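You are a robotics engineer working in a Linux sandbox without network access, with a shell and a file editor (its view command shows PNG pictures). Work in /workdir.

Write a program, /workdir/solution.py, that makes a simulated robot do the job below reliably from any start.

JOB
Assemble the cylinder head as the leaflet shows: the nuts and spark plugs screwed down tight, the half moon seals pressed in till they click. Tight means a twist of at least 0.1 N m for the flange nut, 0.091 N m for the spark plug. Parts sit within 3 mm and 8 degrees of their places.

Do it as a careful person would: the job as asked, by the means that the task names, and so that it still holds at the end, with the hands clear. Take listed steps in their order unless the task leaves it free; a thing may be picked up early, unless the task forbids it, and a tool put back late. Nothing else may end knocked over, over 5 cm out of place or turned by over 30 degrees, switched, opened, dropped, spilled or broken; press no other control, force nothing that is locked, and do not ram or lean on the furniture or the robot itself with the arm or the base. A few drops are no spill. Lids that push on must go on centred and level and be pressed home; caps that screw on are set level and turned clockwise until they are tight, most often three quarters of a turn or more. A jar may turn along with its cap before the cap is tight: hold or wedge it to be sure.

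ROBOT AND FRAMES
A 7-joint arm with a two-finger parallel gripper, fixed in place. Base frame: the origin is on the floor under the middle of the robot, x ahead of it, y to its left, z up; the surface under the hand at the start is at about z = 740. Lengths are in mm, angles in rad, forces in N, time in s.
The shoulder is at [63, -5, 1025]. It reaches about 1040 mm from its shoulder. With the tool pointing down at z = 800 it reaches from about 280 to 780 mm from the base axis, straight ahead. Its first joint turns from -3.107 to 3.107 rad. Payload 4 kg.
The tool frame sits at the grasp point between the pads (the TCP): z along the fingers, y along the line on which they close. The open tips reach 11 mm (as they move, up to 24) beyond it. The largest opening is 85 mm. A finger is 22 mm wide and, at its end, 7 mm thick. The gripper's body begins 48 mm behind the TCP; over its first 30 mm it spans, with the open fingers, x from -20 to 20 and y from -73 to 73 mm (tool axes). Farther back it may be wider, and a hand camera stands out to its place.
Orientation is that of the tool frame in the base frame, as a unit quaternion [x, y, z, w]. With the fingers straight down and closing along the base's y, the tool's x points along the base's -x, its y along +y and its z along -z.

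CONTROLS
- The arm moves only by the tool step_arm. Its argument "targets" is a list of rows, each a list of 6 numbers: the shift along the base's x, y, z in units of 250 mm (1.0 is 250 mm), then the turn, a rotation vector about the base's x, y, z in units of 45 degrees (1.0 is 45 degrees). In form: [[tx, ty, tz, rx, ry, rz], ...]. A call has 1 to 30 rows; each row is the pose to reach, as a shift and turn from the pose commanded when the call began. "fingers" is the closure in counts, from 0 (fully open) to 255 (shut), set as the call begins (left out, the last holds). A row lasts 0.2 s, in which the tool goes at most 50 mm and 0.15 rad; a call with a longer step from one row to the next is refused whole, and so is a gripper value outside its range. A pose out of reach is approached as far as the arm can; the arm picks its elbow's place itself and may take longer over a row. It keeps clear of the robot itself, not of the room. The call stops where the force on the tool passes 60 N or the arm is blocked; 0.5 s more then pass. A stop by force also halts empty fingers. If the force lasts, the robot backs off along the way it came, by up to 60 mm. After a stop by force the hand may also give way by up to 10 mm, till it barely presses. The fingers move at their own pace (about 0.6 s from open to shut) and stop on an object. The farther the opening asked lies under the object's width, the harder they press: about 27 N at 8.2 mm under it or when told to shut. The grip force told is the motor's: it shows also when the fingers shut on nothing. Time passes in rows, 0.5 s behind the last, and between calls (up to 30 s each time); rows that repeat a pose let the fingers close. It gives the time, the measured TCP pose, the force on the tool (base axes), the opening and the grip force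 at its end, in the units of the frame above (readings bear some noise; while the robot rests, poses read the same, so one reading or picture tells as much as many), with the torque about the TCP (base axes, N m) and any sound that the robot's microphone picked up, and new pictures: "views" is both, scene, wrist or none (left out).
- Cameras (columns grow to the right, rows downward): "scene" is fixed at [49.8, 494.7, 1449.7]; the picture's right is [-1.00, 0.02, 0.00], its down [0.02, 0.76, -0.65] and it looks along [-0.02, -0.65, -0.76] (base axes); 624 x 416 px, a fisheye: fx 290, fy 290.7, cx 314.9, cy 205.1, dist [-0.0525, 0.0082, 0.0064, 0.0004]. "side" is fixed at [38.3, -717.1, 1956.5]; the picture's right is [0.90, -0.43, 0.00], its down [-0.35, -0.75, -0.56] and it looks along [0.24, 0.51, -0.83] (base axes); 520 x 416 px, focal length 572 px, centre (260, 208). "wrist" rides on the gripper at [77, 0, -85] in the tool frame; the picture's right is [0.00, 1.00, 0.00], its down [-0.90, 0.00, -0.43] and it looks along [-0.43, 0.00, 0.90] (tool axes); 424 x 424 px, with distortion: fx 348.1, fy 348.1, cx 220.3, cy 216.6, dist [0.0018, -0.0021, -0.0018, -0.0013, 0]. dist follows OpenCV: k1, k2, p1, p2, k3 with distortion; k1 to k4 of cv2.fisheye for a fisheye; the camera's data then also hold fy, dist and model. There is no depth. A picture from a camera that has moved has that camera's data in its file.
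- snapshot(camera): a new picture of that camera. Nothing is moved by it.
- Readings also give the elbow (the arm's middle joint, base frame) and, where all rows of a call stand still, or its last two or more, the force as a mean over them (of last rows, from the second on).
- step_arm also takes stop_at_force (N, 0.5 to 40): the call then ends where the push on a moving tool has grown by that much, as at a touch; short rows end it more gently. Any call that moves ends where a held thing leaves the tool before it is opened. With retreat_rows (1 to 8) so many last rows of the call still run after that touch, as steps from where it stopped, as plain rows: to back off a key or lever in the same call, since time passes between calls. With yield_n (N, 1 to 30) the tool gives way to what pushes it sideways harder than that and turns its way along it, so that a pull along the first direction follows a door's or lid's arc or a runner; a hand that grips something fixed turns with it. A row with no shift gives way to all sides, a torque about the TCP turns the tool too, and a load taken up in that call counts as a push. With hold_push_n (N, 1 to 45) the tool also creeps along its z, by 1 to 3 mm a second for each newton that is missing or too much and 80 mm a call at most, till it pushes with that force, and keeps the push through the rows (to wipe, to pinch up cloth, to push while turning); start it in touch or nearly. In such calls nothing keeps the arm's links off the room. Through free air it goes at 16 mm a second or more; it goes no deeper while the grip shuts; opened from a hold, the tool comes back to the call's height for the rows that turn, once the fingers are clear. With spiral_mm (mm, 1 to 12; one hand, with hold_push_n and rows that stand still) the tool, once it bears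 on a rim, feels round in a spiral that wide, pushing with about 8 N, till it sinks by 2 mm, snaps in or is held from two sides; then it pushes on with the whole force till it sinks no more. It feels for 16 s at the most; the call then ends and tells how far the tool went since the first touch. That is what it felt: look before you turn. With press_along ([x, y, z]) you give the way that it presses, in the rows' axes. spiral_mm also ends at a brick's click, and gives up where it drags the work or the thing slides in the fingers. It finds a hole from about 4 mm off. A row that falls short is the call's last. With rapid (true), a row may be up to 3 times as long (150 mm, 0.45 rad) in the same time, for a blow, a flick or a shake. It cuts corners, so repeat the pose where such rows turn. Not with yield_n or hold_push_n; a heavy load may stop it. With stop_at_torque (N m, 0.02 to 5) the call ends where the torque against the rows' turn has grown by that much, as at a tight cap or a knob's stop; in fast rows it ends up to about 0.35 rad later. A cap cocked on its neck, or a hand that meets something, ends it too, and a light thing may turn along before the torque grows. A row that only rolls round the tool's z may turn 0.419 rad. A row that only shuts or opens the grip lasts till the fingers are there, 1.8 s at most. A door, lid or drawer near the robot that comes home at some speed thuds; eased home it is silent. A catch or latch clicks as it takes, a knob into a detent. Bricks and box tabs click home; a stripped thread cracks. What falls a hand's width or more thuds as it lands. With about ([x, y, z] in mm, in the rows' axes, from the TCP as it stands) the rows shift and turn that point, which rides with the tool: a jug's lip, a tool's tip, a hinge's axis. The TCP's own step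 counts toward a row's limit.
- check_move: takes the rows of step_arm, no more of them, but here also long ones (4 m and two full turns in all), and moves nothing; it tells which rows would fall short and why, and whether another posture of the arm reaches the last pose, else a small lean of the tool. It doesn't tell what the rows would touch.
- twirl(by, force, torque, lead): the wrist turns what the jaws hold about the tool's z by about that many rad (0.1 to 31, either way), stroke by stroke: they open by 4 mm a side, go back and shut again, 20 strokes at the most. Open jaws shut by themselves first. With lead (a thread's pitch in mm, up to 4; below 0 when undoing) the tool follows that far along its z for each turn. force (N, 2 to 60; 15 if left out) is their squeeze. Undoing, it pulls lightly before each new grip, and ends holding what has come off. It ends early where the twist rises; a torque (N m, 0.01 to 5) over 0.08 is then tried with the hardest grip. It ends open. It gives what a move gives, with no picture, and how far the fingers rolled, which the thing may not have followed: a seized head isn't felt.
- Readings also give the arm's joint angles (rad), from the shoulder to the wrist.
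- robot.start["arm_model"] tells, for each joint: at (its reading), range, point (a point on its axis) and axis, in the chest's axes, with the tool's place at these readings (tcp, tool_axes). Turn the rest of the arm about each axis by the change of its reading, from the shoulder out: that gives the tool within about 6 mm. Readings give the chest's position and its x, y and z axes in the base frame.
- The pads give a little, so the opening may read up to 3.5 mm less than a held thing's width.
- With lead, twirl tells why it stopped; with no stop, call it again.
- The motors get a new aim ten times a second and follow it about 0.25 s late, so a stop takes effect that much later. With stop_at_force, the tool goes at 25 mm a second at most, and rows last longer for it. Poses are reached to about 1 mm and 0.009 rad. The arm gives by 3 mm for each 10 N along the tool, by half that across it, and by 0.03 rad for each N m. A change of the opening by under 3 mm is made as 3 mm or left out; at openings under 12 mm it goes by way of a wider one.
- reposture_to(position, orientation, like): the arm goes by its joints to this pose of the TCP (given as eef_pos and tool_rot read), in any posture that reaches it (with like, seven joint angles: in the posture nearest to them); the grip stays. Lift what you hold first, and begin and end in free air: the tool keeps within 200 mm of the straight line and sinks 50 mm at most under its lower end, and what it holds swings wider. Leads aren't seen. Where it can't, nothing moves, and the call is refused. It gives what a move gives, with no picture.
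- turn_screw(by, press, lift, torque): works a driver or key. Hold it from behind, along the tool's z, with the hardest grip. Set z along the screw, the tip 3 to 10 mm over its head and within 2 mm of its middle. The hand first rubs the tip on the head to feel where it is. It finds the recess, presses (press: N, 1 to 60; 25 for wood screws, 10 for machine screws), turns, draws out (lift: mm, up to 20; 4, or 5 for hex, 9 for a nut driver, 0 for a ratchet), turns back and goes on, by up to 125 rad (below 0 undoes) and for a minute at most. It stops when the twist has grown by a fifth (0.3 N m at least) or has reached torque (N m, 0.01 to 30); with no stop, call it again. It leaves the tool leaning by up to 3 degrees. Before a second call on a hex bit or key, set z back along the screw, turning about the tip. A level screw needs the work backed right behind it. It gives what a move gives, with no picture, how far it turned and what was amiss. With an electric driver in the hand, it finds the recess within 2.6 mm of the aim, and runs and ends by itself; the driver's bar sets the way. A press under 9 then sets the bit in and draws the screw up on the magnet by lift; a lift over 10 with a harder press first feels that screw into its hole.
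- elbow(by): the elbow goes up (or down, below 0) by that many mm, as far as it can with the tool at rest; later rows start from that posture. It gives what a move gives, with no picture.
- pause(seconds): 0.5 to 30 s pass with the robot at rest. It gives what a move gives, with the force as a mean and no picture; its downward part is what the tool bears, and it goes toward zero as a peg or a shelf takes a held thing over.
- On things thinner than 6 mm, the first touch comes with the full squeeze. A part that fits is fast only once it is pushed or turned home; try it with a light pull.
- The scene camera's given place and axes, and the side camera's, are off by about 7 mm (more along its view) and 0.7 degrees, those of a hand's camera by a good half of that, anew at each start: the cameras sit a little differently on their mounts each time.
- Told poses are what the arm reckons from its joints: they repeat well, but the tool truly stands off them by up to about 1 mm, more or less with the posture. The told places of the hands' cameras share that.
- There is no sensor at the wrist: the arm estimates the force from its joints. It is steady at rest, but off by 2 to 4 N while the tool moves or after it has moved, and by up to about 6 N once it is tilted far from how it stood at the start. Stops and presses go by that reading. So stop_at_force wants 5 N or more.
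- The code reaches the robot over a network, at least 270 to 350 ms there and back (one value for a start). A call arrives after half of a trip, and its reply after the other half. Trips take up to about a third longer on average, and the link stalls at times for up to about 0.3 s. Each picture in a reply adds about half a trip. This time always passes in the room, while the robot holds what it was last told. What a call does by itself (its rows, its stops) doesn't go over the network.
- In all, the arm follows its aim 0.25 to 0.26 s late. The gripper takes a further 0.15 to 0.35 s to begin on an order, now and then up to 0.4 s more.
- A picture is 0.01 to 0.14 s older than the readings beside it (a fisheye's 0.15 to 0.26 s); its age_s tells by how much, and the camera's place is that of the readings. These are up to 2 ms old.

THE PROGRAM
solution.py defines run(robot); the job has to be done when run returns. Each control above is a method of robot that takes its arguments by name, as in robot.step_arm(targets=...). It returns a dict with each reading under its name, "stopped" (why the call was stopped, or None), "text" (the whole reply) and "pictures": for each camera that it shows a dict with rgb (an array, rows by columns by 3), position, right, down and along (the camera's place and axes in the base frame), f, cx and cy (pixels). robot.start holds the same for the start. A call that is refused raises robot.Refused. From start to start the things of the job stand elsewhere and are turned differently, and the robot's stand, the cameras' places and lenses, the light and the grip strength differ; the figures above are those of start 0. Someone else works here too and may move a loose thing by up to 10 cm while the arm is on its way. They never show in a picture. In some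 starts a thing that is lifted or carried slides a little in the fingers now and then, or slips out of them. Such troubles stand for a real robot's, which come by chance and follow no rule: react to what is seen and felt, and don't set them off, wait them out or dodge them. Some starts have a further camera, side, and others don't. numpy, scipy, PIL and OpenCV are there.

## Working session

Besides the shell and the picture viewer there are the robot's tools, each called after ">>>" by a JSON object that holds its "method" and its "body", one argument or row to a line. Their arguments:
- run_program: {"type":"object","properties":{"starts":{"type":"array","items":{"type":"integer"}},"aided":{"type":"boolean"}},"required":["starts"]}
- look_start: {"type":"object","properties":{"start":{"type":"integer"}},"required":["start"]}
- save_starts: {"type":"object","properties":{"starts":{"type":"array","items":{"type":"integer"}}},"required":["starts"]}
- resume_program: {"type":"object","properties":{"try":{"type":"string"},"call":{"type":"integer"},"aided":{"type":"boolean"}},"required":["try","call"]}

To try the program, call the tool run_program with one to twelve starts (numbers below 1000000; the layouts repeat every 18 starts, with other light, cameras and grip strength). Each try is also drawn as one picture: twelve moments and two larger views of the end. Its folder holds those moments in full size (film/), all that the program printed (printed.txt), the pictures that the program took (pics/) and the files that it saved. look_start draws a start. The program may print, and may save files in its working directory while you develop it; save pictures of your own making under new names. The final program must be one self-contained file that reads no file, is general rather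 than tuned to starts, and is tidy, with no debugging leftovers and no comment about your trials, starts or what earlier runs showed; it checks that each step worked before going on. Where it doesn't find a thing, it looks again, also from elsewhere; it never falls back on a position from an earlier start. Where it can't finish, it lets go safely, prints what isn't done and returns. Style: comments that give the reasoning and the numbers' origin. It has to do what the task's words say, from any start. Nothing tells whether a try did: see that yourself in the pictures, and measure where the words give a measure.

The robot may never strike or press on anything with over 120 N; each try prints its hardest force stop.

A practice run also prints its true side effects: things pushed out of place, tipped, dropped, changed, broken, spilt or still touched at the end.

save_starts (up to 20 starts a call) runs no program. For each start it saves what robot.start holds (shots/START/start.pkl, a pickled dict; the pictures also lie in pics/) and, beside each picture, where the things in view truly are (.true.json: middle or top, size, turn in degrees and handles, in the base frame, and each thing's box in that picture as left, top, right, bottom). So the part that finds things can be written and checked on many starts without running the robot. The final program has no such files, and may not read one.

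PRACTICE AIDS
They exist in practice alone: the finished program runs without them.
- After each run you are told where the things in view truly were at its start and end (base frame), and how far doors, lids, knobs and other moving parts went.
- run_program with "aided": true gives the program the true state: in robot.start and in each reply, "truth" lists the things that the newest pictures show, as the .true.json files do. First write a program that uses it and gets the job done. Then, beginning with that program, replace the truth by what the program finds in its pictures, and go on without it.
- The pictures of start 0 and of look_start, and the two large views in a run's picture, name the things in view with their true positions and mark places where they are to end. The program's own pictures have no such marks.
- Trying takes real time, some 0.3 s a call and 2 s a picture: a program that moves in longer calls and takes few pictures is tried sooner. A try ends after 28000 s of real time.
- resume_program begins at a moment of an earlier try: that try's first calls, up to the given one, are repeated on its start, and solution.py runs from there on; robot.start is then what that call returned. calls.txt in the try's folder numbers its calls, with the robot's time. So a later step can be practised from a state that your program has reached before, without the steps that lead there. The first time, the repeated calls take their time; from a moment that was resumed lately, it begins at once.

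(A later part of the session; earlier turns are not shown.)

```bash
cd /workdir && wc -l src/*.py && cat src/a_geom.py src/b_models.py
```

```text
   149 src/a_geom.py
   191 src/b_models.py
   228 src/c_vision.py
   133 src/d_arm.py
   482 src/e_scene.py
   259 src/f_plan.py
   465 src/g_job.py
     9 src/z_run.py
  1916 total
import collections
import functools
import itertools

import cv2
import numpy as np
from scipy.spatial import ConvexHull
from scipy.spatial.transform import Rotation

# ---------------------------------------------------------------- geometry
# Lengths in mm, angles in rad. A pose is a 4 x 4 matrix in the base frame.

X, Y, Z = np.eye(3)
rad = np.radians
norm = np.linalg.norm
TABLE = 740.0                   # height of the bench, from the task


class Trouble(Exception):
    """A step did not work; the caller may look again and retry."""


class Stuck(Exception):
    """There is nothing left to try."""


def unit(v):
    v = np.asarray(v, float)
    return v / (norm(v, axis=-1, keepdims=True) + 1e-12)


def wrap(a):
    return (a + np.pi) % (2 * np.pi) - np.pi


def rot(v):
    return Rotation.from_rotvec(v).as_matrix()


def rotvec(R):
    return Rotation.from_matrix(R[:3, :3]).as_rotvec()


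def angle(a, b):
    return float(np.arccos(np.clip(unit(a) @ unit(b), -1, 1)))


def align(a, b):
    """The shortest turn that takes direction a to direction b."""
    return rot(unit(np.cross(a, b)) * angle(a, b))


def pose(p=(0, 0, 0), R=np.eye(3)):
    T = np.eye(4)
    T[:3, :3], T[:3, 3] = R, p
    return T


def turn(v):
    return pose(R=rot(v))


def inv(T):
    return pose(-T[:3, :3].T @ T[:3, 3], T[:3, :3].T)


def apply(T, P):
    return np.asarray(P, float) @ T[:3, :3].T + T[:3, 3]


def shifted(T, d):
    return pose(T[:3, 3] + d, T[:3, :3])


def backed(T, d):
    """A tool pose drawn back by d along its fingers."""
    return shifted(T, -d * T[:3, 2])


def nudged(T, x):
    """T shifted by x[:3] and turned by x[3:6], both in its own axes."""
    return T @ pose(x[:3], rot(x[3:6]))


def levelled(T, z):
    """T stood upright at the height z."""
    return pose((*T[:2, 3], z), align(T[:3, 2], Z) @ T[:3, :3])


def heading(yaw, pitch=0.0, roll=0.0):
    """Tool axes with the fingers down and the hand camera looking towards yaw.

    pitch leans the fingers that way too (it lifts the camera), roll leans them sideways."""
    return rot(Z * yaw) @ rot(-Y * pitch) @ rot(X * roll) @ np.diag([-1.0, 1, -1])


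def box(xs, ys, zs):
    return np.array(list(itertools.product(xs, ys, zs)), float)


def ring(centre, r, n, u=X, v=Y, start=0.0, end=2 * np.pi):
    t = np.linspace(start, end, n, endpoint=end - start < 6.28)[:, None]
    return np.asarray(centre, float) + r * (np.cos(t) * u + np.sin(t) * v)


def drum(a, b, r, n=12):
    """The corners of an n-sided cylinder from a to b."""
    R = align(Z, np.subtract(b, a))
    return np.vstack([ring(c, r, n, R[:, 0], R[:, 1]) for c in (a, b)])


class Body:
    """A solid made of convex pieces, each given by its corners."""

    def __init__(self, pieces):
        self.pieces = pieces
        planes, points = [], []
        for corners in pieces:
            hull = ConvexHull(corners)
            faces = hull.equations
            planes.append(faces[np.unique(faces.round(3), axis=0, return_index=True)[1]])
            # Points along the creases stand for the piece when two bodies are tested for contact.
            for i, k in zip(*np.nonzero(hull.neighbors > np.arange(len(faces))[:, None])):
                if faces[i, :3] @ faces[hull.neighbors[i, k], :3] < 0.99:
                    a, b = corners[np.delete(hull.simplices[i], k)]
                    points.append(np.linspace(a, b, 2 + int(np.sqrt(norm(b - a)) * 0.7)))
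        self.planes = np.vstack(planes)
        self.firsts = np.cumsum([0] + [len(p) for p in planes[:-1]])
        self.points = np.unique(np.vstack(points).round(2), axis=0)
        self.radius = norm(self.points, axis=1).max()

    def gap(self, P):
        """Distance from each point to the body (a lower bound; below 0 inside)."""
        return np.maximum.reduceat(self.planes[:, :3] @ P.T + self.planes[:, 3:], self.firsts).min(0)

    def lowest(self, T):
        """The height of the body's lowest point at the pose T."""
        return (self.points @ T[2, :3]).min() + T[2, 3]

    def hides(self, P, eye, skin=0.4):
        """Whether the body, less its skin, lies between each point and the eye."""
        at_point = self.planes[:, :3] @ P.T + self.planes[:, 3:] + skin
        slope = self.planes[:, :3] @ (eye - P).T
        cross = -at_point / np.where(abs(slope) < 1e-9, 1e-9, slope)
        enter = np.maximum.reduceat(np.where(slope < 0, cross, 0), self.firsts)
        leave = np.minimum.reduceat(np.where(slope >= 0, cross, 1), self.firsts)
        return (np.maximum(enter, 0) < np.minimum(leave, 1)).any(0)


# ---------------------------------------------------------------- the things
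# All sizes were measured with the hand camera. Edges are rows of a point and a direction.

def line(a, b, step=2.0):
    a, b = np.array(a, float), np.array(b, float)
    n = max(1, round(norm(b - a) / step))
    return np.c_[a + (b - a) * (np.arange(n)[:, None] + 0.5) / n, np.tile(unit(b - a), (n, 1))]


def chain(corners, step=2.0, closed=False):
    corners = list(corners) + list(corners[:1]) * closed
    return np.vstack([line(a, b, step) for a, b in zip(corners, corners[1:])])


def arc(centre, r, step=2.0, u=X, v=Y, start=0.0, end=2 * np.pi):
    n = max(3, round(r * (end - start) / step))
    t = start + (end - start) * (np.arange(n)[:, None] + 0.5) / n
    return np.c_[centre + r * (np.cos(t) * u + np.sin(t) * v), np.cos(t) * v - np.sin(t) * u]


def frame(xs, ys, z, step):
    return chain(box(xs, ys, [z])[[0, 1, 3, 2]], step, closed=True)


def hexagon(flats, low, high, step):
    """The body and the edges of a hex whose flats face the y axis."""
    bottom, top = (ring(Z * z, flats / np.sqrt(3), 6) for z in (low, high))
    return np.vstack([bottom, top]), np.vstack([chain(top, step, True), *(line(a, b, step) for a, b in zip(bottom, top))])


class Shape:
    """A kind of thing: its body, its sharp edges, and its round stretches (a, b, r), whose outline moves with the eye.

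    rests lists the ways it can lie, each as a tilt (rotation vector) and the turn after which it looks the same
    (both in degrees); spindle is the axis about which it is roundest and the number of turns about it that
    look unlike at a glance; colour is how it stands out from the wood."""

    def __init__(self, name, pieces, edges, rounds=(), step=2.0, rests=(), spindle=(Z, 1), colour="grey"):
        self.name, self.body, self.sharp, self.colour = name, Body(pieces), np.vstack(edges), colour
        self.rests, self.spindle = [(rot(rad(tilt)), rad(period)) for tilt, period in rests], spindle
        self.axes = np.vstack([np.zeros((0, 7))] + [
            np.insert(line(a, b, step), 6, r, axis=1) for a, b, r in rounds])

    def edges(self, eye):
        """The edges that the shape does not itself hide from the eye (all in its own frame)."""
        centre, along, r = self.axes[:, :3], self.axes[:, 3:6], self.axes[:, 6:]
        side = unit(np.cross(along, eye - centre)) * r
        E = np.vstack([self.sharp, np.c_[centre + side, along], np.c_[centre - side, along]])
        return E[~self.body.hides(E[:, :3], eye)]


SIDES = (-1, 1)
# The head's frame lies on the bench below the middle of the camshaft, x along it, the plugs' shelf on -y.
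RIM, FLOOR, SHELF, BOSS_TOP, STUD_TOP = 98.0, 73.0, 44.8, 65.3, 124.5
BORES = [(x, 0.0) for x in (-103.2, -46.8, 46.8, 103.2)]
TOWERS = [(-75.0, 0.0), (75.0, 0.0)]
STUDS = [(x, y) for x, _ in TOWERS for y in (-25.0, 25.0)]
NOTCHES = [(-151.0, 0.0), (151.0, 0.0)]
BOSSES = [(-60.0, -85.9), (60.0, -85.9)]


def head_shape():
    pieces = [box((-158, 158), (-103.5, 56.5), (0, SHELF)), box((-155, 155), (-52.6, 52.6), (0, FLOOR))]
    edges = [chain([(-158, -53, SHELF), (-158, -103.5, SHELF), (158, -103.5, SHELF), (158, -53, SHELF)], 7),
             frame((-4, 4), (-31.7, 31.7), FLOOR, 4)]
    for s in SIDES:
        pieces += [box((-155, 155), (s * 46.2, s * 52.6), (FLOOR, RIM)),
                   box((s * 146.8, s * 155), (-52, 52), (FLOOR, RIM - 14.2)),
                   box((s * 66, s * 84), (-34, 34), (FLOOR, RIM - 10.3))]
        for x, y in ((155.1, 52.6), (146.8, 46.2)):
            edges += [chain([(-x, s * 14.2, RIM), (-x, s * y, RIM), (x, s * y, RIM), (x, s * 14.2, RIM)], 7),
                      arc((s * x, 0, RIM), 14.2, 5, Y, -Z, 0, np.pi)]
        edges += [arc((s * x, 0, RIM), 10.3, 5, Y, -Z, 0, np.pi) for x in (66, 84)]
        for k in SIDES:
            pieces += [box((s * 146.8, s * 155), (k * 14.2, k * 52), (FLOOR, RIM)),
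                       box((s * 66, s * 84), (k * 10.3, k * 34), (FLOOR, RIM))]
            edges.append(frame((s * 66, s * 84), (k * 10.3, k * 34), RIM, 4.5))
    pieces += [drum((*p, RIM), (*p, STUD_TOP), 4, 6) for p in STUDS]
    pieces += [drum((*p, SHELF), (*p, BOSS_TOP), 14.1, 8) for p in BOSSES]
    edges += [arc((*p, FLOOR), 14.5, 3.5) for p in BORES] + [arc((*p, STUD_TOP), 3.6, 3) for p in STUDS]
    edges += [arc((*p, BOSS_TOP), r, 3.5) for p in BOSSES for r in (6.1, 14.1)]
    return Shape("cylinder head", pieces, edges, [((*p, RIM), (*p, STUD_TOP), 3.8) for p in STUDS], 5)


# Each part's frame lies at the middle of its bounds, with z up as it is fitted.
def tappet_shape():
    edges = [arc(Z * 12, 13.1, 2.5), arc(Z * 11, 14, 2.5), arc(Z * -12, 14, 5), arc(Z * -12, 12, 2.5)]
    return Shape("tappet", [drum(Z * -12, Z * 11.6, 14, 16)], edges, [(Z * -12, Z * 11, 14)], 5,
                 rests=[(X * 0, 1), (X * 180, 1), (X * 90, 360)])


def camshaft_shape():
    def lobe(x, nose):      # a base circle of 13 mm and a nose of 5 mm, 14 mm apart; their tangents meet them at 0.96 rad
        return np.vstack([ring(X * x, 13, 12, nose, Z, 0.96, 2 * np.pi - 0.96), ring(X * x + 14 * nose, 5, 5, nose, Z, -0.96, 0.96)])

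    pieces, edges, rounds = [drum(X * -3, X * 3, 28.5), drum(X * -120, X * 120, 9.3, 8)], [], []
    for s in SIDES:
        edges += [arc(X * s * x, r, 4, Y, Z) for x, r in ((3, 27.5), (63, 10), (87, 10), (120, 9))]
        rounds += [(X * s * a, X * s * b, r) for a, b, r in ((3, 41, 9), (53, 63, 9), (63, 87, 10), (87, 97, 9), (109, 120, 9))]
        for ends, nose in (((41, 53), Y * s), ((97, 109), -Y * s)):
            faces = [lobe(s * x, nose) for x in ends]
            pieces.append(np.vstack(faces))
            edges += [chain(face, 4, True) for face in faces]
    return Shape("camshaft", pieces, edges, rounds, 4, spindle=(X, 1))


def cap_shape():
    pieces, edges = [box((-9, 9), (-11, 11), (1.3, 9))], [frame((-9, 9), (-34, 34), 9, 2.5)]
    for s in SIDES:
        pieces.append(box((-9, 9), (s * 10.3, s * 34), (-9, 9)))
        edges += [frame((-9, 9), (s * 10.3, s * 34), -9, 2.5), arc((s * 9, 0, -9), 10.3, 2, Y, Z, 0, np.pi)]
        edges += [arc((0, s * 25, k * 9), 4.5, 1.5) for k in SIDES]
        edges += [line((k * 9, s * 34, -9), (k * 9, s * 34, 9), 2.5) for k in SIDES]
    return Shape("bearing cap", pieces, edges, rests=[(X * 0, 180), (Y * 90, 360), (Y * 180, 180), (X * 11, 360)],
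                 spindle=(Y, 16))


def nut_shape():
    hex_body, hex_edges = hexagon(13, -3.5, 5.5, 1.5)
    edges = [hex_edges, arc(Z * -5.5, 8.5, 1.5), arc(Z * -3.5, 8.5, 2.5)] + [arc(Z * s * 5.5, 4.2, 1) for s in SIDES]
    return Shape("flange nut", [hex_body, drum(Z * -5.5, Z * -3.5, 8.5)], edges, colour="brass",
                 rests=[(X * 0, 60), (X * 180, 60), (X * 100, 360), (X * 40, 360)])


def seal_shape():
    def half(xs, r):
        return np.vstack([ring((x, 0, 8.7), r, 9, Y, -Z, 0, np.pi) for x in xs])

    pieces, edges = [half((-4.4, 4.4), 14.2)], []
    for s in SIDES:
        pieces.append(half((s * 4.4, s * 7.5), 17.4))
        outline = [(7.5, -17.4), (7.5, 17.4), (4.4, 17.4), (4.4, 14.2), (-4.4, 14.2), (-4.4, 17.4), (-7.5, 17.4)]
        edges += [chain([(s * x, s * y, 8.7) for x, y in outline], 1.5),
                  arc((s * 7.5, 0, 8.7), 17.4, 1.5, Y, -Z, 0, np.pi),
                  arc((s * 4.4, 0, 8.7), 17.4, 3, Y, -Z, 0, np.pi)]
    return Shape("half moon seal", pieces, edges, colour="black", spindle=(X, 18),
                 rests=[(X * 0, 180), (X * 180, 180), (Y * 90, 360), (X * 20, 360), (X * 40, 360), (X * 65, 360)])


def plug_shape():
    hex_body, hex_edges = hexagon(16, -16, -6, 2)
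    rounds = [(Z * 27, Z * 34.5, 3), (Z * -6, Z * 25, 5.3), (Z * -34.5, Z * -21.5, 6)]
    pieces = [hex_body, drum(Z * -21.5, Z * -16, 8.3, 8)] + [drum(*r, 8) for r in rounds]
    edges = [hex_edges, arc(Z * 34.5, 3, 1.5), arc(Z * 27, 3, 1.5), arc(Z * -6, 5.3), arc(Z * -21.5, 8.3, 3),
             arc(Z * -34.5, 6, 3)]
    return Shape("spark plug", pieces, edges, rounds, rests=[(X * 0, 60), (X * 92, 360)])


HEAD, TAPPET, CAMSHAFT, CAP = head_shape(), tappet_shape(), camshaft_shape(), cap_shape()
NUT, SEAL, PLUG = nut_shape(), seal_shape(), plug_shape()

# The leaflet leans back from its front edge on a foot plate. The boards lie under the parts at the start:
# one with a block for the plugs and two cradles, one with two saddles for the camshaft.
LEAFLET = Shape("leaflet", [np.vstack([box((-210, 210), (-2, 191), (0, 4)), box((-210, 210), (147, 153), [266])])],
                [frame((-210, 210), (-1, 191), 3, 12),
                 chain([(-210, 0, 4), (-210, 148, 265), (210, 148, 265), (210, 0, 4)], 12)])
PLUG_BOARD = Shape("plugs' board", [box((-85, 85), (-140, 140), (0, 9)), box((-85, 85), (-140, -80), (0, 21))]
                   + [box((s * 31, s * 39), (76, 124), (0, 28)) for s in SIDES],
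                   [frame((-85, 85), (-80, 140), 8, 8), frame((-85, 85), (-140, -80), 21, 8)])
CAM_BOARD = Shape("camshaft's board", [box((-140, 140), (-150, 40), (0, 9))]
                  + [box((s * 69, s * 81), (-19, 19), (0, 41)) for s in SIDES],
                  [frame((-140, 140), (-149.5, 40), 8, 8)])

STROKE = 85.3                   # the jaws' largest opening


def tip_reach(width):
    """How far the finger tips stand beyond the TCP: 11 mm when open, up to 24 on their 57.5 mm links."""
    return np.sqrt(57.5 ** 2 - (37 - (STROKE - width) / 2) ** 2) - 33


@functools.lru_cache(maxsize=None)
def fingers(width):
    """The pads and their linkage in the tool frame, at an opening in whole mm."""
    tip, h = tip_reach(width), width / 2
    pieces = []
    for s in SIDES:
        pieces += [box((-11, 11), (s * h, s * (h + 7.5)), (tip - 38, tip)),
                   np.vstack([box((-8, 8), (s * (h + 7), s * (h + 9)), [tip - 17]),
                              box((-14, 14), (s * (h + 7), s * (h + 31)), [tip - 40])]),
                   np.vstack([box((-20, 20), (s * h, s * (h + 31)), [tip - 40]),
                              box((-20, 20), (0, s * max(h + 31, 64)), (-62, -95))])]
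    return Body(pieces)


# The gripper's body, the hand camera, a box opposite it, the arm's own camera and its wrist.
PALM = Body([box((-20, 20), (-42, 42), (-48, -78)), drum(Z * -76, Z * -145, 1) * [39, 44, 1],
             box((30, 103), (-23, 23), (-125, -76)), box((-53, -30), (-25, 25), (-130, -75)),
             box((30, 90), (-47, 47), (-175, -145)), drum(Z * -140, Z * -310, 48)])
```

```bash
cd /workdir && cat src/c_vision.py src/d_arm.py
```

```text
# ---------------------------------------------------------------- seeing

def told_pose(picture):
    u, _, v = np.linalg.svd(np.array([picture["right"], picture["down"], picture["along"]]).T)
    return pose(picture["position"], u @ v)


class Mount:
    """The hand camera: where it sits on the tool, as told and as calibrated, and how the bench looks to it."""

    def __init__(self, tool, picture):
        self.told = self.T = inv(tool) @ told_pose(picture)
        self.wood = None

    def learn_wood(self, views):
        """The wood is the warmer of the two big classes of pixels; the other is all that is grey."""
        tints = np.hstack([np.array(view.tints)[:, view.rgb[..., 0] > 60][:, ::7] for view in views])
        split = np.median(tints[0])
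        for _ in range(20):
            split = (np.median(tints[0, tints[0] >= split]) + np.median(tints[0, tints[0] <= split])) / 2
        self.wood = np.median(tints[:, tints[0] >= split], 1)


class View:
    """A picture from the hand camera."""

    def __init__(self, picture, tool, width, mount):
        self.rgb, self.mount, self.fingers = picture["rgb"], mount, fingers(min(85, round(width)))
        # The picture's axes are told with more digits than the tool's.
        self.tool = pose(tool[:3, 3], told_pose(picture)[:3, :3] @ mount.told[:3, :3].T)
        self.focal = np.array([picture["f"], picture.get("fy", picture["f"])])
        self.centre = np.array([picture["cx"], picture["cy"]])
        self.dist = np.array(picture.get("dist", np.zeros(5)), float)
        self.size = np.array(self.rgb.shape[1::-1])
        # In logarithms a contrast is the same in light and in shade; 25 counts keep the grain in the dark down.
        self.image = np.log(cv2.GaussianBlur(self.rgb.astype(np.float32), (0, 0), 0.6) + 25)

    @property
    def T(self):
        return self.tool @ self.mount.T

    def tints(self):
        """Warmth (red over blue), yellowness and brightness, as logarithms; the first two ignore shadows."""
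        r, g, b = np.log(cv2.GaussianBlur(self.rgb.astype(np.float32), (0, 0), 0.8) + 6).transpose(2, 0, 1)
        return r - b, 2 * g - r - b, g

    def colours(self):
        """From 0 to 1, how much each pixel is wood, and how much more grey, brass, red or black than the wood near it.

        Grey things are 0.3 to 0.6 less warm than the wood, brass is 0.3 to 0.7 yellower, rubber 0.7 and more darker.
        The floor can be as warm as the wood, but is far darker."""
        usual = self.mount.wood
        wood = ((abs(self.tints[0] - usual[0]) < 0.2) & (self.tints[2] > usual[2] - 0.7)).astype(np.float32)
        share = cv2.blur(wood, (91, 91)) + 0.01
        warm, yellow, bright = (tint - (cv2.blur(tint * wood, (91, 91)) + 0.01 * np.float32(level)) / share
                                for tint, level in zip(self.tints, usual))
        grey = np.clip(-warm / 0.2 - 0.5, 0, 1)
        return {"wood": wood, "grey": grey, "brass": np.clip(yellow / 0.2 - 0.5, 0, 1) * np.clip(warm / 0.2 + 1, 0, 1),
                "red": (warm > 0.3) & (yellow < -0.15),
                "black": np.clip(-bright / 0.4 - 1, 0, 1) * np.maximum(grey, np.clip(-bright / 0.4 - 3, 0, 1))}

    def edge_maps(self):
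        """For 8 directions of the normal, how clear an edge each pixel has (0 to 255)."""
        gx, gy = (cv2.Sobel(self.image, -1, dx, 1 - dx, scale=1 / 8) for dx in (1, 0))
        a, b = (gx * gx - gy * gy).sum(2), 2 * (gx * gy).sum(2)
        across = [np.maximum(a * np.cos(t) + b * np.sin(t), 0) for t in np.arange(8) * np.pi / 4]
        return np.stack([255 * g / (g + FAINT ** 2) for g in across], -1).astype(np.uint8)

    def silhouette(self, things):
        """The pixels that the things (body, pose) cover."""
        mask = np.zeros(self.rgb.shape[:2], np.uint8)
        for body, T in things:
            for corners in body.pieces:
                p = apply(inv(self.T) @ T, corners)
                p = p[p[:, 2] > 5]
                if len(p) > 2:
                    uv = np.clip(p[:, :2] / p[:, 2:] * self.focal + self.centre, -2e4, 2e4)
                    cv2.fillConvexPoly(mask, cv2.convexHull((uv * 8).astype(np.int32)), 1, shift=3)
        return mask

    def scale(self, p):
        """Pixels per mm at a point."""
        return self.focal[0] / max(apply(inv(self.T), p)[2], 30)

    def pixels(self, p):
        """Where points in the camera's own frame show."""
        x, y = np.moveaxis(np.clip(p[..., :2] / np.maximum(p[..., 2:], 1), -2, 2), -1, 0)
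        k1, k2, p1, p2, k3 = self.dist
        r2 = x * x + y * y
        gain = 1 + r2 * (k1 + r2 * (k2 + r2 * k3))
        return np.stack([x * gain + 2 * p1 * x * y + p2 * (r2 + 2 * x * x),
                         y * gain + 2 * p2 * x * y + p1 * (r2 + 2 * y * y)], -1) * self.focal + self.centre

    def project(self, P):
        return self.pixels(apply(inv(self.T), P))

    def ground(self, uv, z):
        """The point at height z that shows at each pixel."""
        K = np.array([[self.focal[0], 0, self.centre[0]], [0, self.focal[1], self.centre[1]], [0, 0, 1]])
        flat = cv2.undistortPoints(np.asarray(uv, float).reshape(-1, 1, 2), K, self.dist)[:, 0]
        rays = np.c_[flat, np.ones(len(flat))] @ self.T[:3, :3].T
        return (self.T[:3, 3] + rays * (z - self.T[2, 3]) / np.minimum(rays[:, 2:], -0.05)).reshape(*np.shape(uv)[:-1], 3)

    def shows(self, P, blockers=(), margin=4):
        """Whether each point lies in the picture, and not behind the fingers or a blocker (body, pose)."""
        uv = self.project(P)
        seen = (uv > margin).all(1) & (uv < self.size - 1 - margin).all(1)
        for body, T in [(self.fingers, self.tool), *blockers]:
            if seen.any():
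                back = inv(T)
                seen[seen] = ~body.hides(apply(back, P[seen]), apply(back, self.T[:3, 3]),
                                         -1.0 if body is self.fingers else 0.8)
        return seen

    def outline(self, shape, T, blockers=(), tweak=np.zeros(6)):
        """The visible edges of a shape at T: points in the camera's frame, their pixels, their normals there."""
        local = inv(nudged(self.T, tweak)) @ T
        E = shape.edges(inv(local)[:3, 3])
        E = E[self.shows(apply(T, E[:, :3]), blockers)]
        p = apply(local, E[:, :3])
        uv = self.pixels(p)
        along = (self.pixels(p + E[:, 3:] @ local[:3, :3].T * 0.1) - uv) * p[:, 2:] / self.focal * 10
        keep = norm(along, axis=1) > 0.25       # an edge seen end-on has no direction
        return p[keep], uv[keep], unit(along[keep]) @ [[0, 1], [-1, 0]]

    def edge_near(self, uv, normals, reach):
        """The offset along each normal to the likeliest edge within reach (px), and that edge's contrast."""
        s = np.arange(-reach - 1, reach + 1.01, 0.5)
        spots = (uv[:, None, None] + s[:, None, None] * normals[:, None, None]
                 + np.array([[-1], [0], [1]]) * (normals @ [[0, 1], [-1, 0]])[:, None, None])
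        spots = spots.reshape(len(uv), -1, 2).astype(np.float32)
        profile = cv2.remap(self.image, spots, None, cv2.INTER_CUBIC, borderMode=cv2.BORDER_REPLICATE)
        profile = profile.reshape(len(uv), len(s), 3, 3).mean(2)
        slope, s = norm(profile[:, 2:] - profile[:, :-2], axis=2), s[1:-1]
        peaks = (slope[:, 1:-1] >= slope[:, 2:]) & (slope[:, 1:-1] > slope[:, :-2])
        merit = peaks * np.sqrt(slope[:, 1:-1]) * np.exp(-(s[1:-1] / reach) ** 2)
        i, rows = merit.argmax(1) + 1, np.arange(len(uv))
        a, b, c = slope[rows, i - 1], slope[rows, i], slope[rows, i + 1]
        offset = s[i] + np.clip(0.25 * (a - c) / np.minimum(a - 2 * b + c, -1e-6), -0.5, 0.5)
        return offset, peaks.any(1) * b * b / (b * b + FAINT ** 2)


FAINT = 0.07                    # an edge of this slope (per px, in log colour) counts half; wood grain has less
VIEW_SPREAD = [0.25] * 3 + [0.0007] * 3     # how far the camera stands off the arm's reckoning from pose to pose
MOUNT_SPREAD = [4.0] * 3 + [0.008] * 3      # the task's figures for the told mount
LYING = [5, 5, 3, 0.08, 0.08, 0.3]          # the doubts about a first guess: shift, then turn
TUMBLED = [8, 8, 8, 0.25, 0.25, 0.25]
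LEVEL = [30, 30, 30, 0.002, 0.002, 0.5]
STANDING = [30, 30, 0.3, 0.0005, 0.0005, 0.5]


class Fit:
    """A shape's pose T, moved until its edges lie on the pictures' edges.

    spread is the doubt about the given pose (shift, then turn, in the given axes); reach lists the search
    widths in px, round by round. With calibrate the camera's mount is solved for as well.
    match is the share of the visible edges that were found, seen their number."""

    def __init__(self, shape, T, views, spread, reach=(5, 3, 2, 2), blockers=(), axes=np.eye(3), calibrate=False):
        self.shape, self.T = shape, T
        mount = views[0].mount
        prior = np.concatenate([spread, MOUNT_SPREAD if calibrate else [1e-6] * 6, VIEW_SPREAD * len(views)]) ** -2.0
        x = np.zeros(len(prior))
        if calibrate:
            off = inv(mount.told) @ mount.T
            x[6:12] = *off[:3, 3], *rotvec(off)
        for width in reach:
            J, d, contrast = self.measure(views, x, width, blockers, axes)
            step = np.zeros(len(x))
            for _ in range(4):      # reweighting, so that foreign edges lose their say
                weight = contrast / (1 + ((d - J @ step) / max(width / 4, 0.45)) ** 2) / max(width / 4, 0.6) ** 2
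                step = np.linalg.solve((J.T * weight) @ J + np.diag(prior), (J.T * weight) @ d - prior * x)
            x += step
            self.T = pose(self.T[:3, 3] + axes @ step[:3], rot(axes @ step[3:6]) @ self.T[:3, :3])
            if calibrate:
                mount.T = nudged(mount.told, x[6:12])
        hits = contrast * np.exp(-((d - J @ step) / 0.9) ** 2)
        self.seen, self.match = len(hits), hits.sum() / max(len(hits), 1)

    def measure(self, views, x, width, blockers, axes):
        """Each edge point's offset from its edge in the picture, and how the unknowns move it."""
        rows = [np.zeros((0, len(x) + 2))]
        for i, view in enumerate(views):
            own = slice(12 + 6 * i, 18 + 6 * i)
            p, uv, normals = view.outline(self.shape, self.T, blockers, x[own])
            if len(p):
                g = normals * view.focal / p[:, 2:]
                g = np.c_[g, -(g * p[:, :2]).sum(1) / p[:, 2]]
                lever = p - apply(inv(view.T), self.T[:3, 3])
                R = view.T[:3, :3].T @ axes
                J = np.zeros((len(p), len(x)))
                J[:, :6] = np.c_[g @ R, np.cross(lever, g) @ R]
                J[:, 6:12] = J[:, own] = -np.c_[g, np.cross(p, g)]
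                rows.append(np.column_stack([J, *view.edge_near(uv, normals, width)]))
        rows = np.vstack(rows)
        return rows[:, :-2], rows[:, -2], rows[:, -1]


def grow(mask, px):
    n = 2 * int(round(px)) + 1
    return cv2.dilate(mask, cv2.getStructuringElement(cv2.MORPH_ELLIPSE, (n, n)))


def search(shape, views, turns, spots, slack, blockers=(), resting=True):
    """For each turn, the spot where the shape's lowest point (or its middle) should go for its edges to meet most edges.

    Edges count within slack mm. Returns (score, pose) for each turn."""
    middle = spots.mean(0)
    maps = [cv2.GaussianBlur(grow(view.edge_maps, 0.6 * slack * view.scale(middle)), (0, 0),
                             0.5 * slack * view.scale(middle)) for view in views]
    results = []
    for R in turns:
        lift = -Z * (shape.body.points @ R[2]).min() * resting
        total, count = np.zeros(len(spots)), 0
        for view, edges in zip(views, maps):
            _, uv, normals = view.outline(shape, pose(middle + lift, R), blockers)
            shifts = view.project(spots + lift) - view.project(middle + lift)
            u, v = (np.clip((uv[:, None, i] + shifts[:, i] + 0.5).astype(int), 0, view.size[i] - 1) for i in (0, 1))
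            bins = np.round(np.arctan2(normals[:, 1], normals[:, 0]) * 8 / np.pi).astype(int) % 8
            total += edges[v, u, bins[:, None]].sum(0)
            count += len(uv)
        results.append((total.max() / 255 / (count + 10), pose(spots[total.argmax()] + lift, R)))
    return results




# ---------------------------------------------------------------- the arm

# Link lengths as robot.start["arm_model"] gives them.
UPPER_ARM, FOREARM, HAND = 420.8, 314.4, 309.5
SHOULDER = np.array([60.0, 0, 1025])
REACH = (252.0, 724.0)          # shoulder to wrist; the elbow's ends give 243 and 735


def posture(T):
    """Joint angles that put the tool at T with the elbow up; None if it is out of reach."""
    z = T[:3, 2]
    v = T[:3, 3] - HAND * z - SHOULDER
    d = norm(v)
    if not REACH[0] - 2 < d < REACH[1] + 2 or np.hypot(*v[:2]) < 150:
        return None
    azimuth = np.arctan2(v[1], v[0])
    out = np.array([np.cos(azimuth), np.sin(azimuth), 0])
    left = np.array([-out[1], out[0], 0])
    elbow = np.arccos((d * d - UPPER_ARM ** 2 - FOREARM ** 2) / (2 * UPPER_ARM * FOREARM))
    rise = np.arcsin(v[2] / d) + np.arccos((UPPER_ARM ** 2 + d * d - FOREARM ** 2) / (2 * UPPER_ARM * d))
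    fore = out * np.cos(rise - elbow) + Z * np.sin(rise - elbow)
    hinge, bend = unit(np.cross(fore, z)), angle(fore, z)
    twist = np.arctan2(-np.cross(left, hinge) @ fore, left @ hinge)
    spin = np.arctan2(np.cross(hinge, T[:3, 1]) @ z, -hinge @ T[:3, 1])
    return np.array([azimuth, np.pi / 2 - rise, 0, elbow, twist, bend, spin])


def strain(T):
    """How awkward a tool pose is for the arm: 0 is easy, inf is not to be used."""
    q = posture(T)
    # The joints end at 3.05 (5th, 7th) and 2.04 (6th); the wrist is singular where the 6th is 0.
    if q is None or abs(q[4]) > 1.75 or not 0.22 < q[5] < 1.93 or abs(q[6]) > 2.95:
        return np.inf
    return (0.3 * q[4] ** 2 + 0.05 * q[6] ** 2 + 8 * max(0, abs(q[6]) - 2.2) ** 2
            + 3 * max(0, 0.45 - q[5]) + 3 * max(0, q[5] - 1.75))


def to_polar(T):
    """A tool pose as the wrist's azimuth and radius, the TCP's height, the lean and the spin."""
    wrist = T[:3, 3] - HAND * T[:3, 2] - SHOULDER
    azimuth = np.arctan2(wrist[1], wrist[0])
    R = rot(-Z * azimuth) @ T[:3, :3]
    lean = align(-Z, R[:, 2])
    x = lean.T @ R[:, 0]
    return np.array([azimuth, np.hypot(*wrist[:2]), T[2, 3], *rotvec(lean)[:2], np.arctan2(x[1], x[0])])


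def from_polar(c):
    """The inverse of to_polar; the wrist is drawn in or out as far as the arm's reach asks."""
    R = rot(Z * c[0]) @ rot([c[3], c[4], 0]) @ heading(c[5] + np.pi)
    height = c[2] - HAND * R[2, 2] - SHOULDER[2]
    r = np.clip(c[1], *np.sqrt(np.maximum(np.square(REACH) - height ** 2, 0)))
    return pose(SHOULDER + [r * np.cos(c[0]), r * np.sin(c[0]), height] + HAND * R[:, 2], R)


def line_path(A, B, step=45.0, twist=0.14):
    """Poses along the straight line from A to B, within the limits of a row (50 mm, 0.15 rad)."""
    d, w = B[:3, 3] - A[:3, 3], rotvec(B[:3, :3] @ A[:3, :3].T)
    n = max(1, int(np.ceil(max(norm(d) / step, norm(w) / twist))))
    return [pose(A[:3, 3] + d * k / n, rot(w * k / n) @ A[:3, :3]) for k in range(1, n + 1)]


def polar_path(a, b, step):
    """Poses from a to b (polar), so that the way stays in reach and the last joint in range.

    The wrist takes the chord, which keeps a carried part over the bench, but stays 230 mm off the shoulder."""
    def between(t):
        c, swing = a + (b - a) * t, np.clip(abs(b[0] - a[0]), 0.01, 3.0)
        chord = np.sin(swing) / (np.sin((1 - t) * swing) / a[1] + np.sin(t * swing) / b[1])
        c[1] = max(chord, min(a[1], b[1], 230))
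        return from_polar(c)

    fine = [between(t) for t in np.linspace(0, 1, 25)]
    rows = np.cumsum([0] + [max(norm(Q[:3, 3] - P[:3, 3]) / step, norm(rotvec(Q @ inv(P))) / 0.135)
                            for P, Q in zip(fine, fine[1:])])
    marks = np.linspace(0, rows[-1], int(rows[-1]) + 2)[1:]
    return [between(t) for t in np.interp(marks, rows, np.linspace(0, 1, 25))]


def counts(width):
    """The closure to ask for an opening; the jaws are linear."""
    return int(np.clip(round(255 * (1 - width / STROKE)), 0, 255))


class Arm:
    """The robot's controls in terms of poses. Moves start from the measured pose, so nothing drifts."""

    def __init__(self, robot):
        self.robot, self.heard = robot, ""
        self.note(robot.start)

    def note(self, reply):
        self.reply = reply
        self.T = pose(reply["eef_pos"], Rotation.from_quat(reply["tool_rot"]).as_matrix())
        self.width = reply["grip_width"]
        self.stopped = reply.get("stopped") or ""
        self.heard += str(reply.get("heard") or "")
        self.joints = np.array(reply["joint angles"], float)
        return reply

    def rows(self, path):
        return [[float(x) for x in (*(P[:3, 3] - self.T[:3, 3]) / 250,
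                                    *rotvec(P[:3, :3] @ self.T[:3, :3].T) / (np.pi / 4))] for P in path]

    def follow(self, path, rest=0, views=None, **options):
        """Runs through the poses, in as few calls as may be. False if the arm stopped or fell short."""
        path = list(path) + [path[-1]] * rest
        while path:
            path[:1] = line_path(self.T, path[0], 48, 0.147)
            part = list(itertools.takewhile(
                lambda P: norm(rotvec(P[:3, :3] @ self.T[:3, :3].T)) < 2.9, path[:30]))
            path = path[len(part):]
            if views and not path:
                options["views"] = views
            self.note(self.robot.step_arm(targets=self.rows(part), **options))
            if self.stopped or "out of reach" in self.reply["text"]:
                return False
        return True

    def legs(self, T, over, step):
        """The way to T as three paths: up to the height over, across, and down."""
        a, b, q = to_polar(self.T), to_polar(T), posture(T)
        a[5] = self.joints[6] + wrap(a[5] - self.joints[6])
        if q is not None:
            b[5] = q[6] + wrap(b[5] - q[6])
        up, down = a.copy(), b.copy()
        up[2], down[2] = max(a[2], over), max(b[2], over)
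        return [polar_path(c, d, step) if norm(c - d) > 0.5 or c is up else []
                for c, d in ((a, up), (up, down), (down, b))]
```

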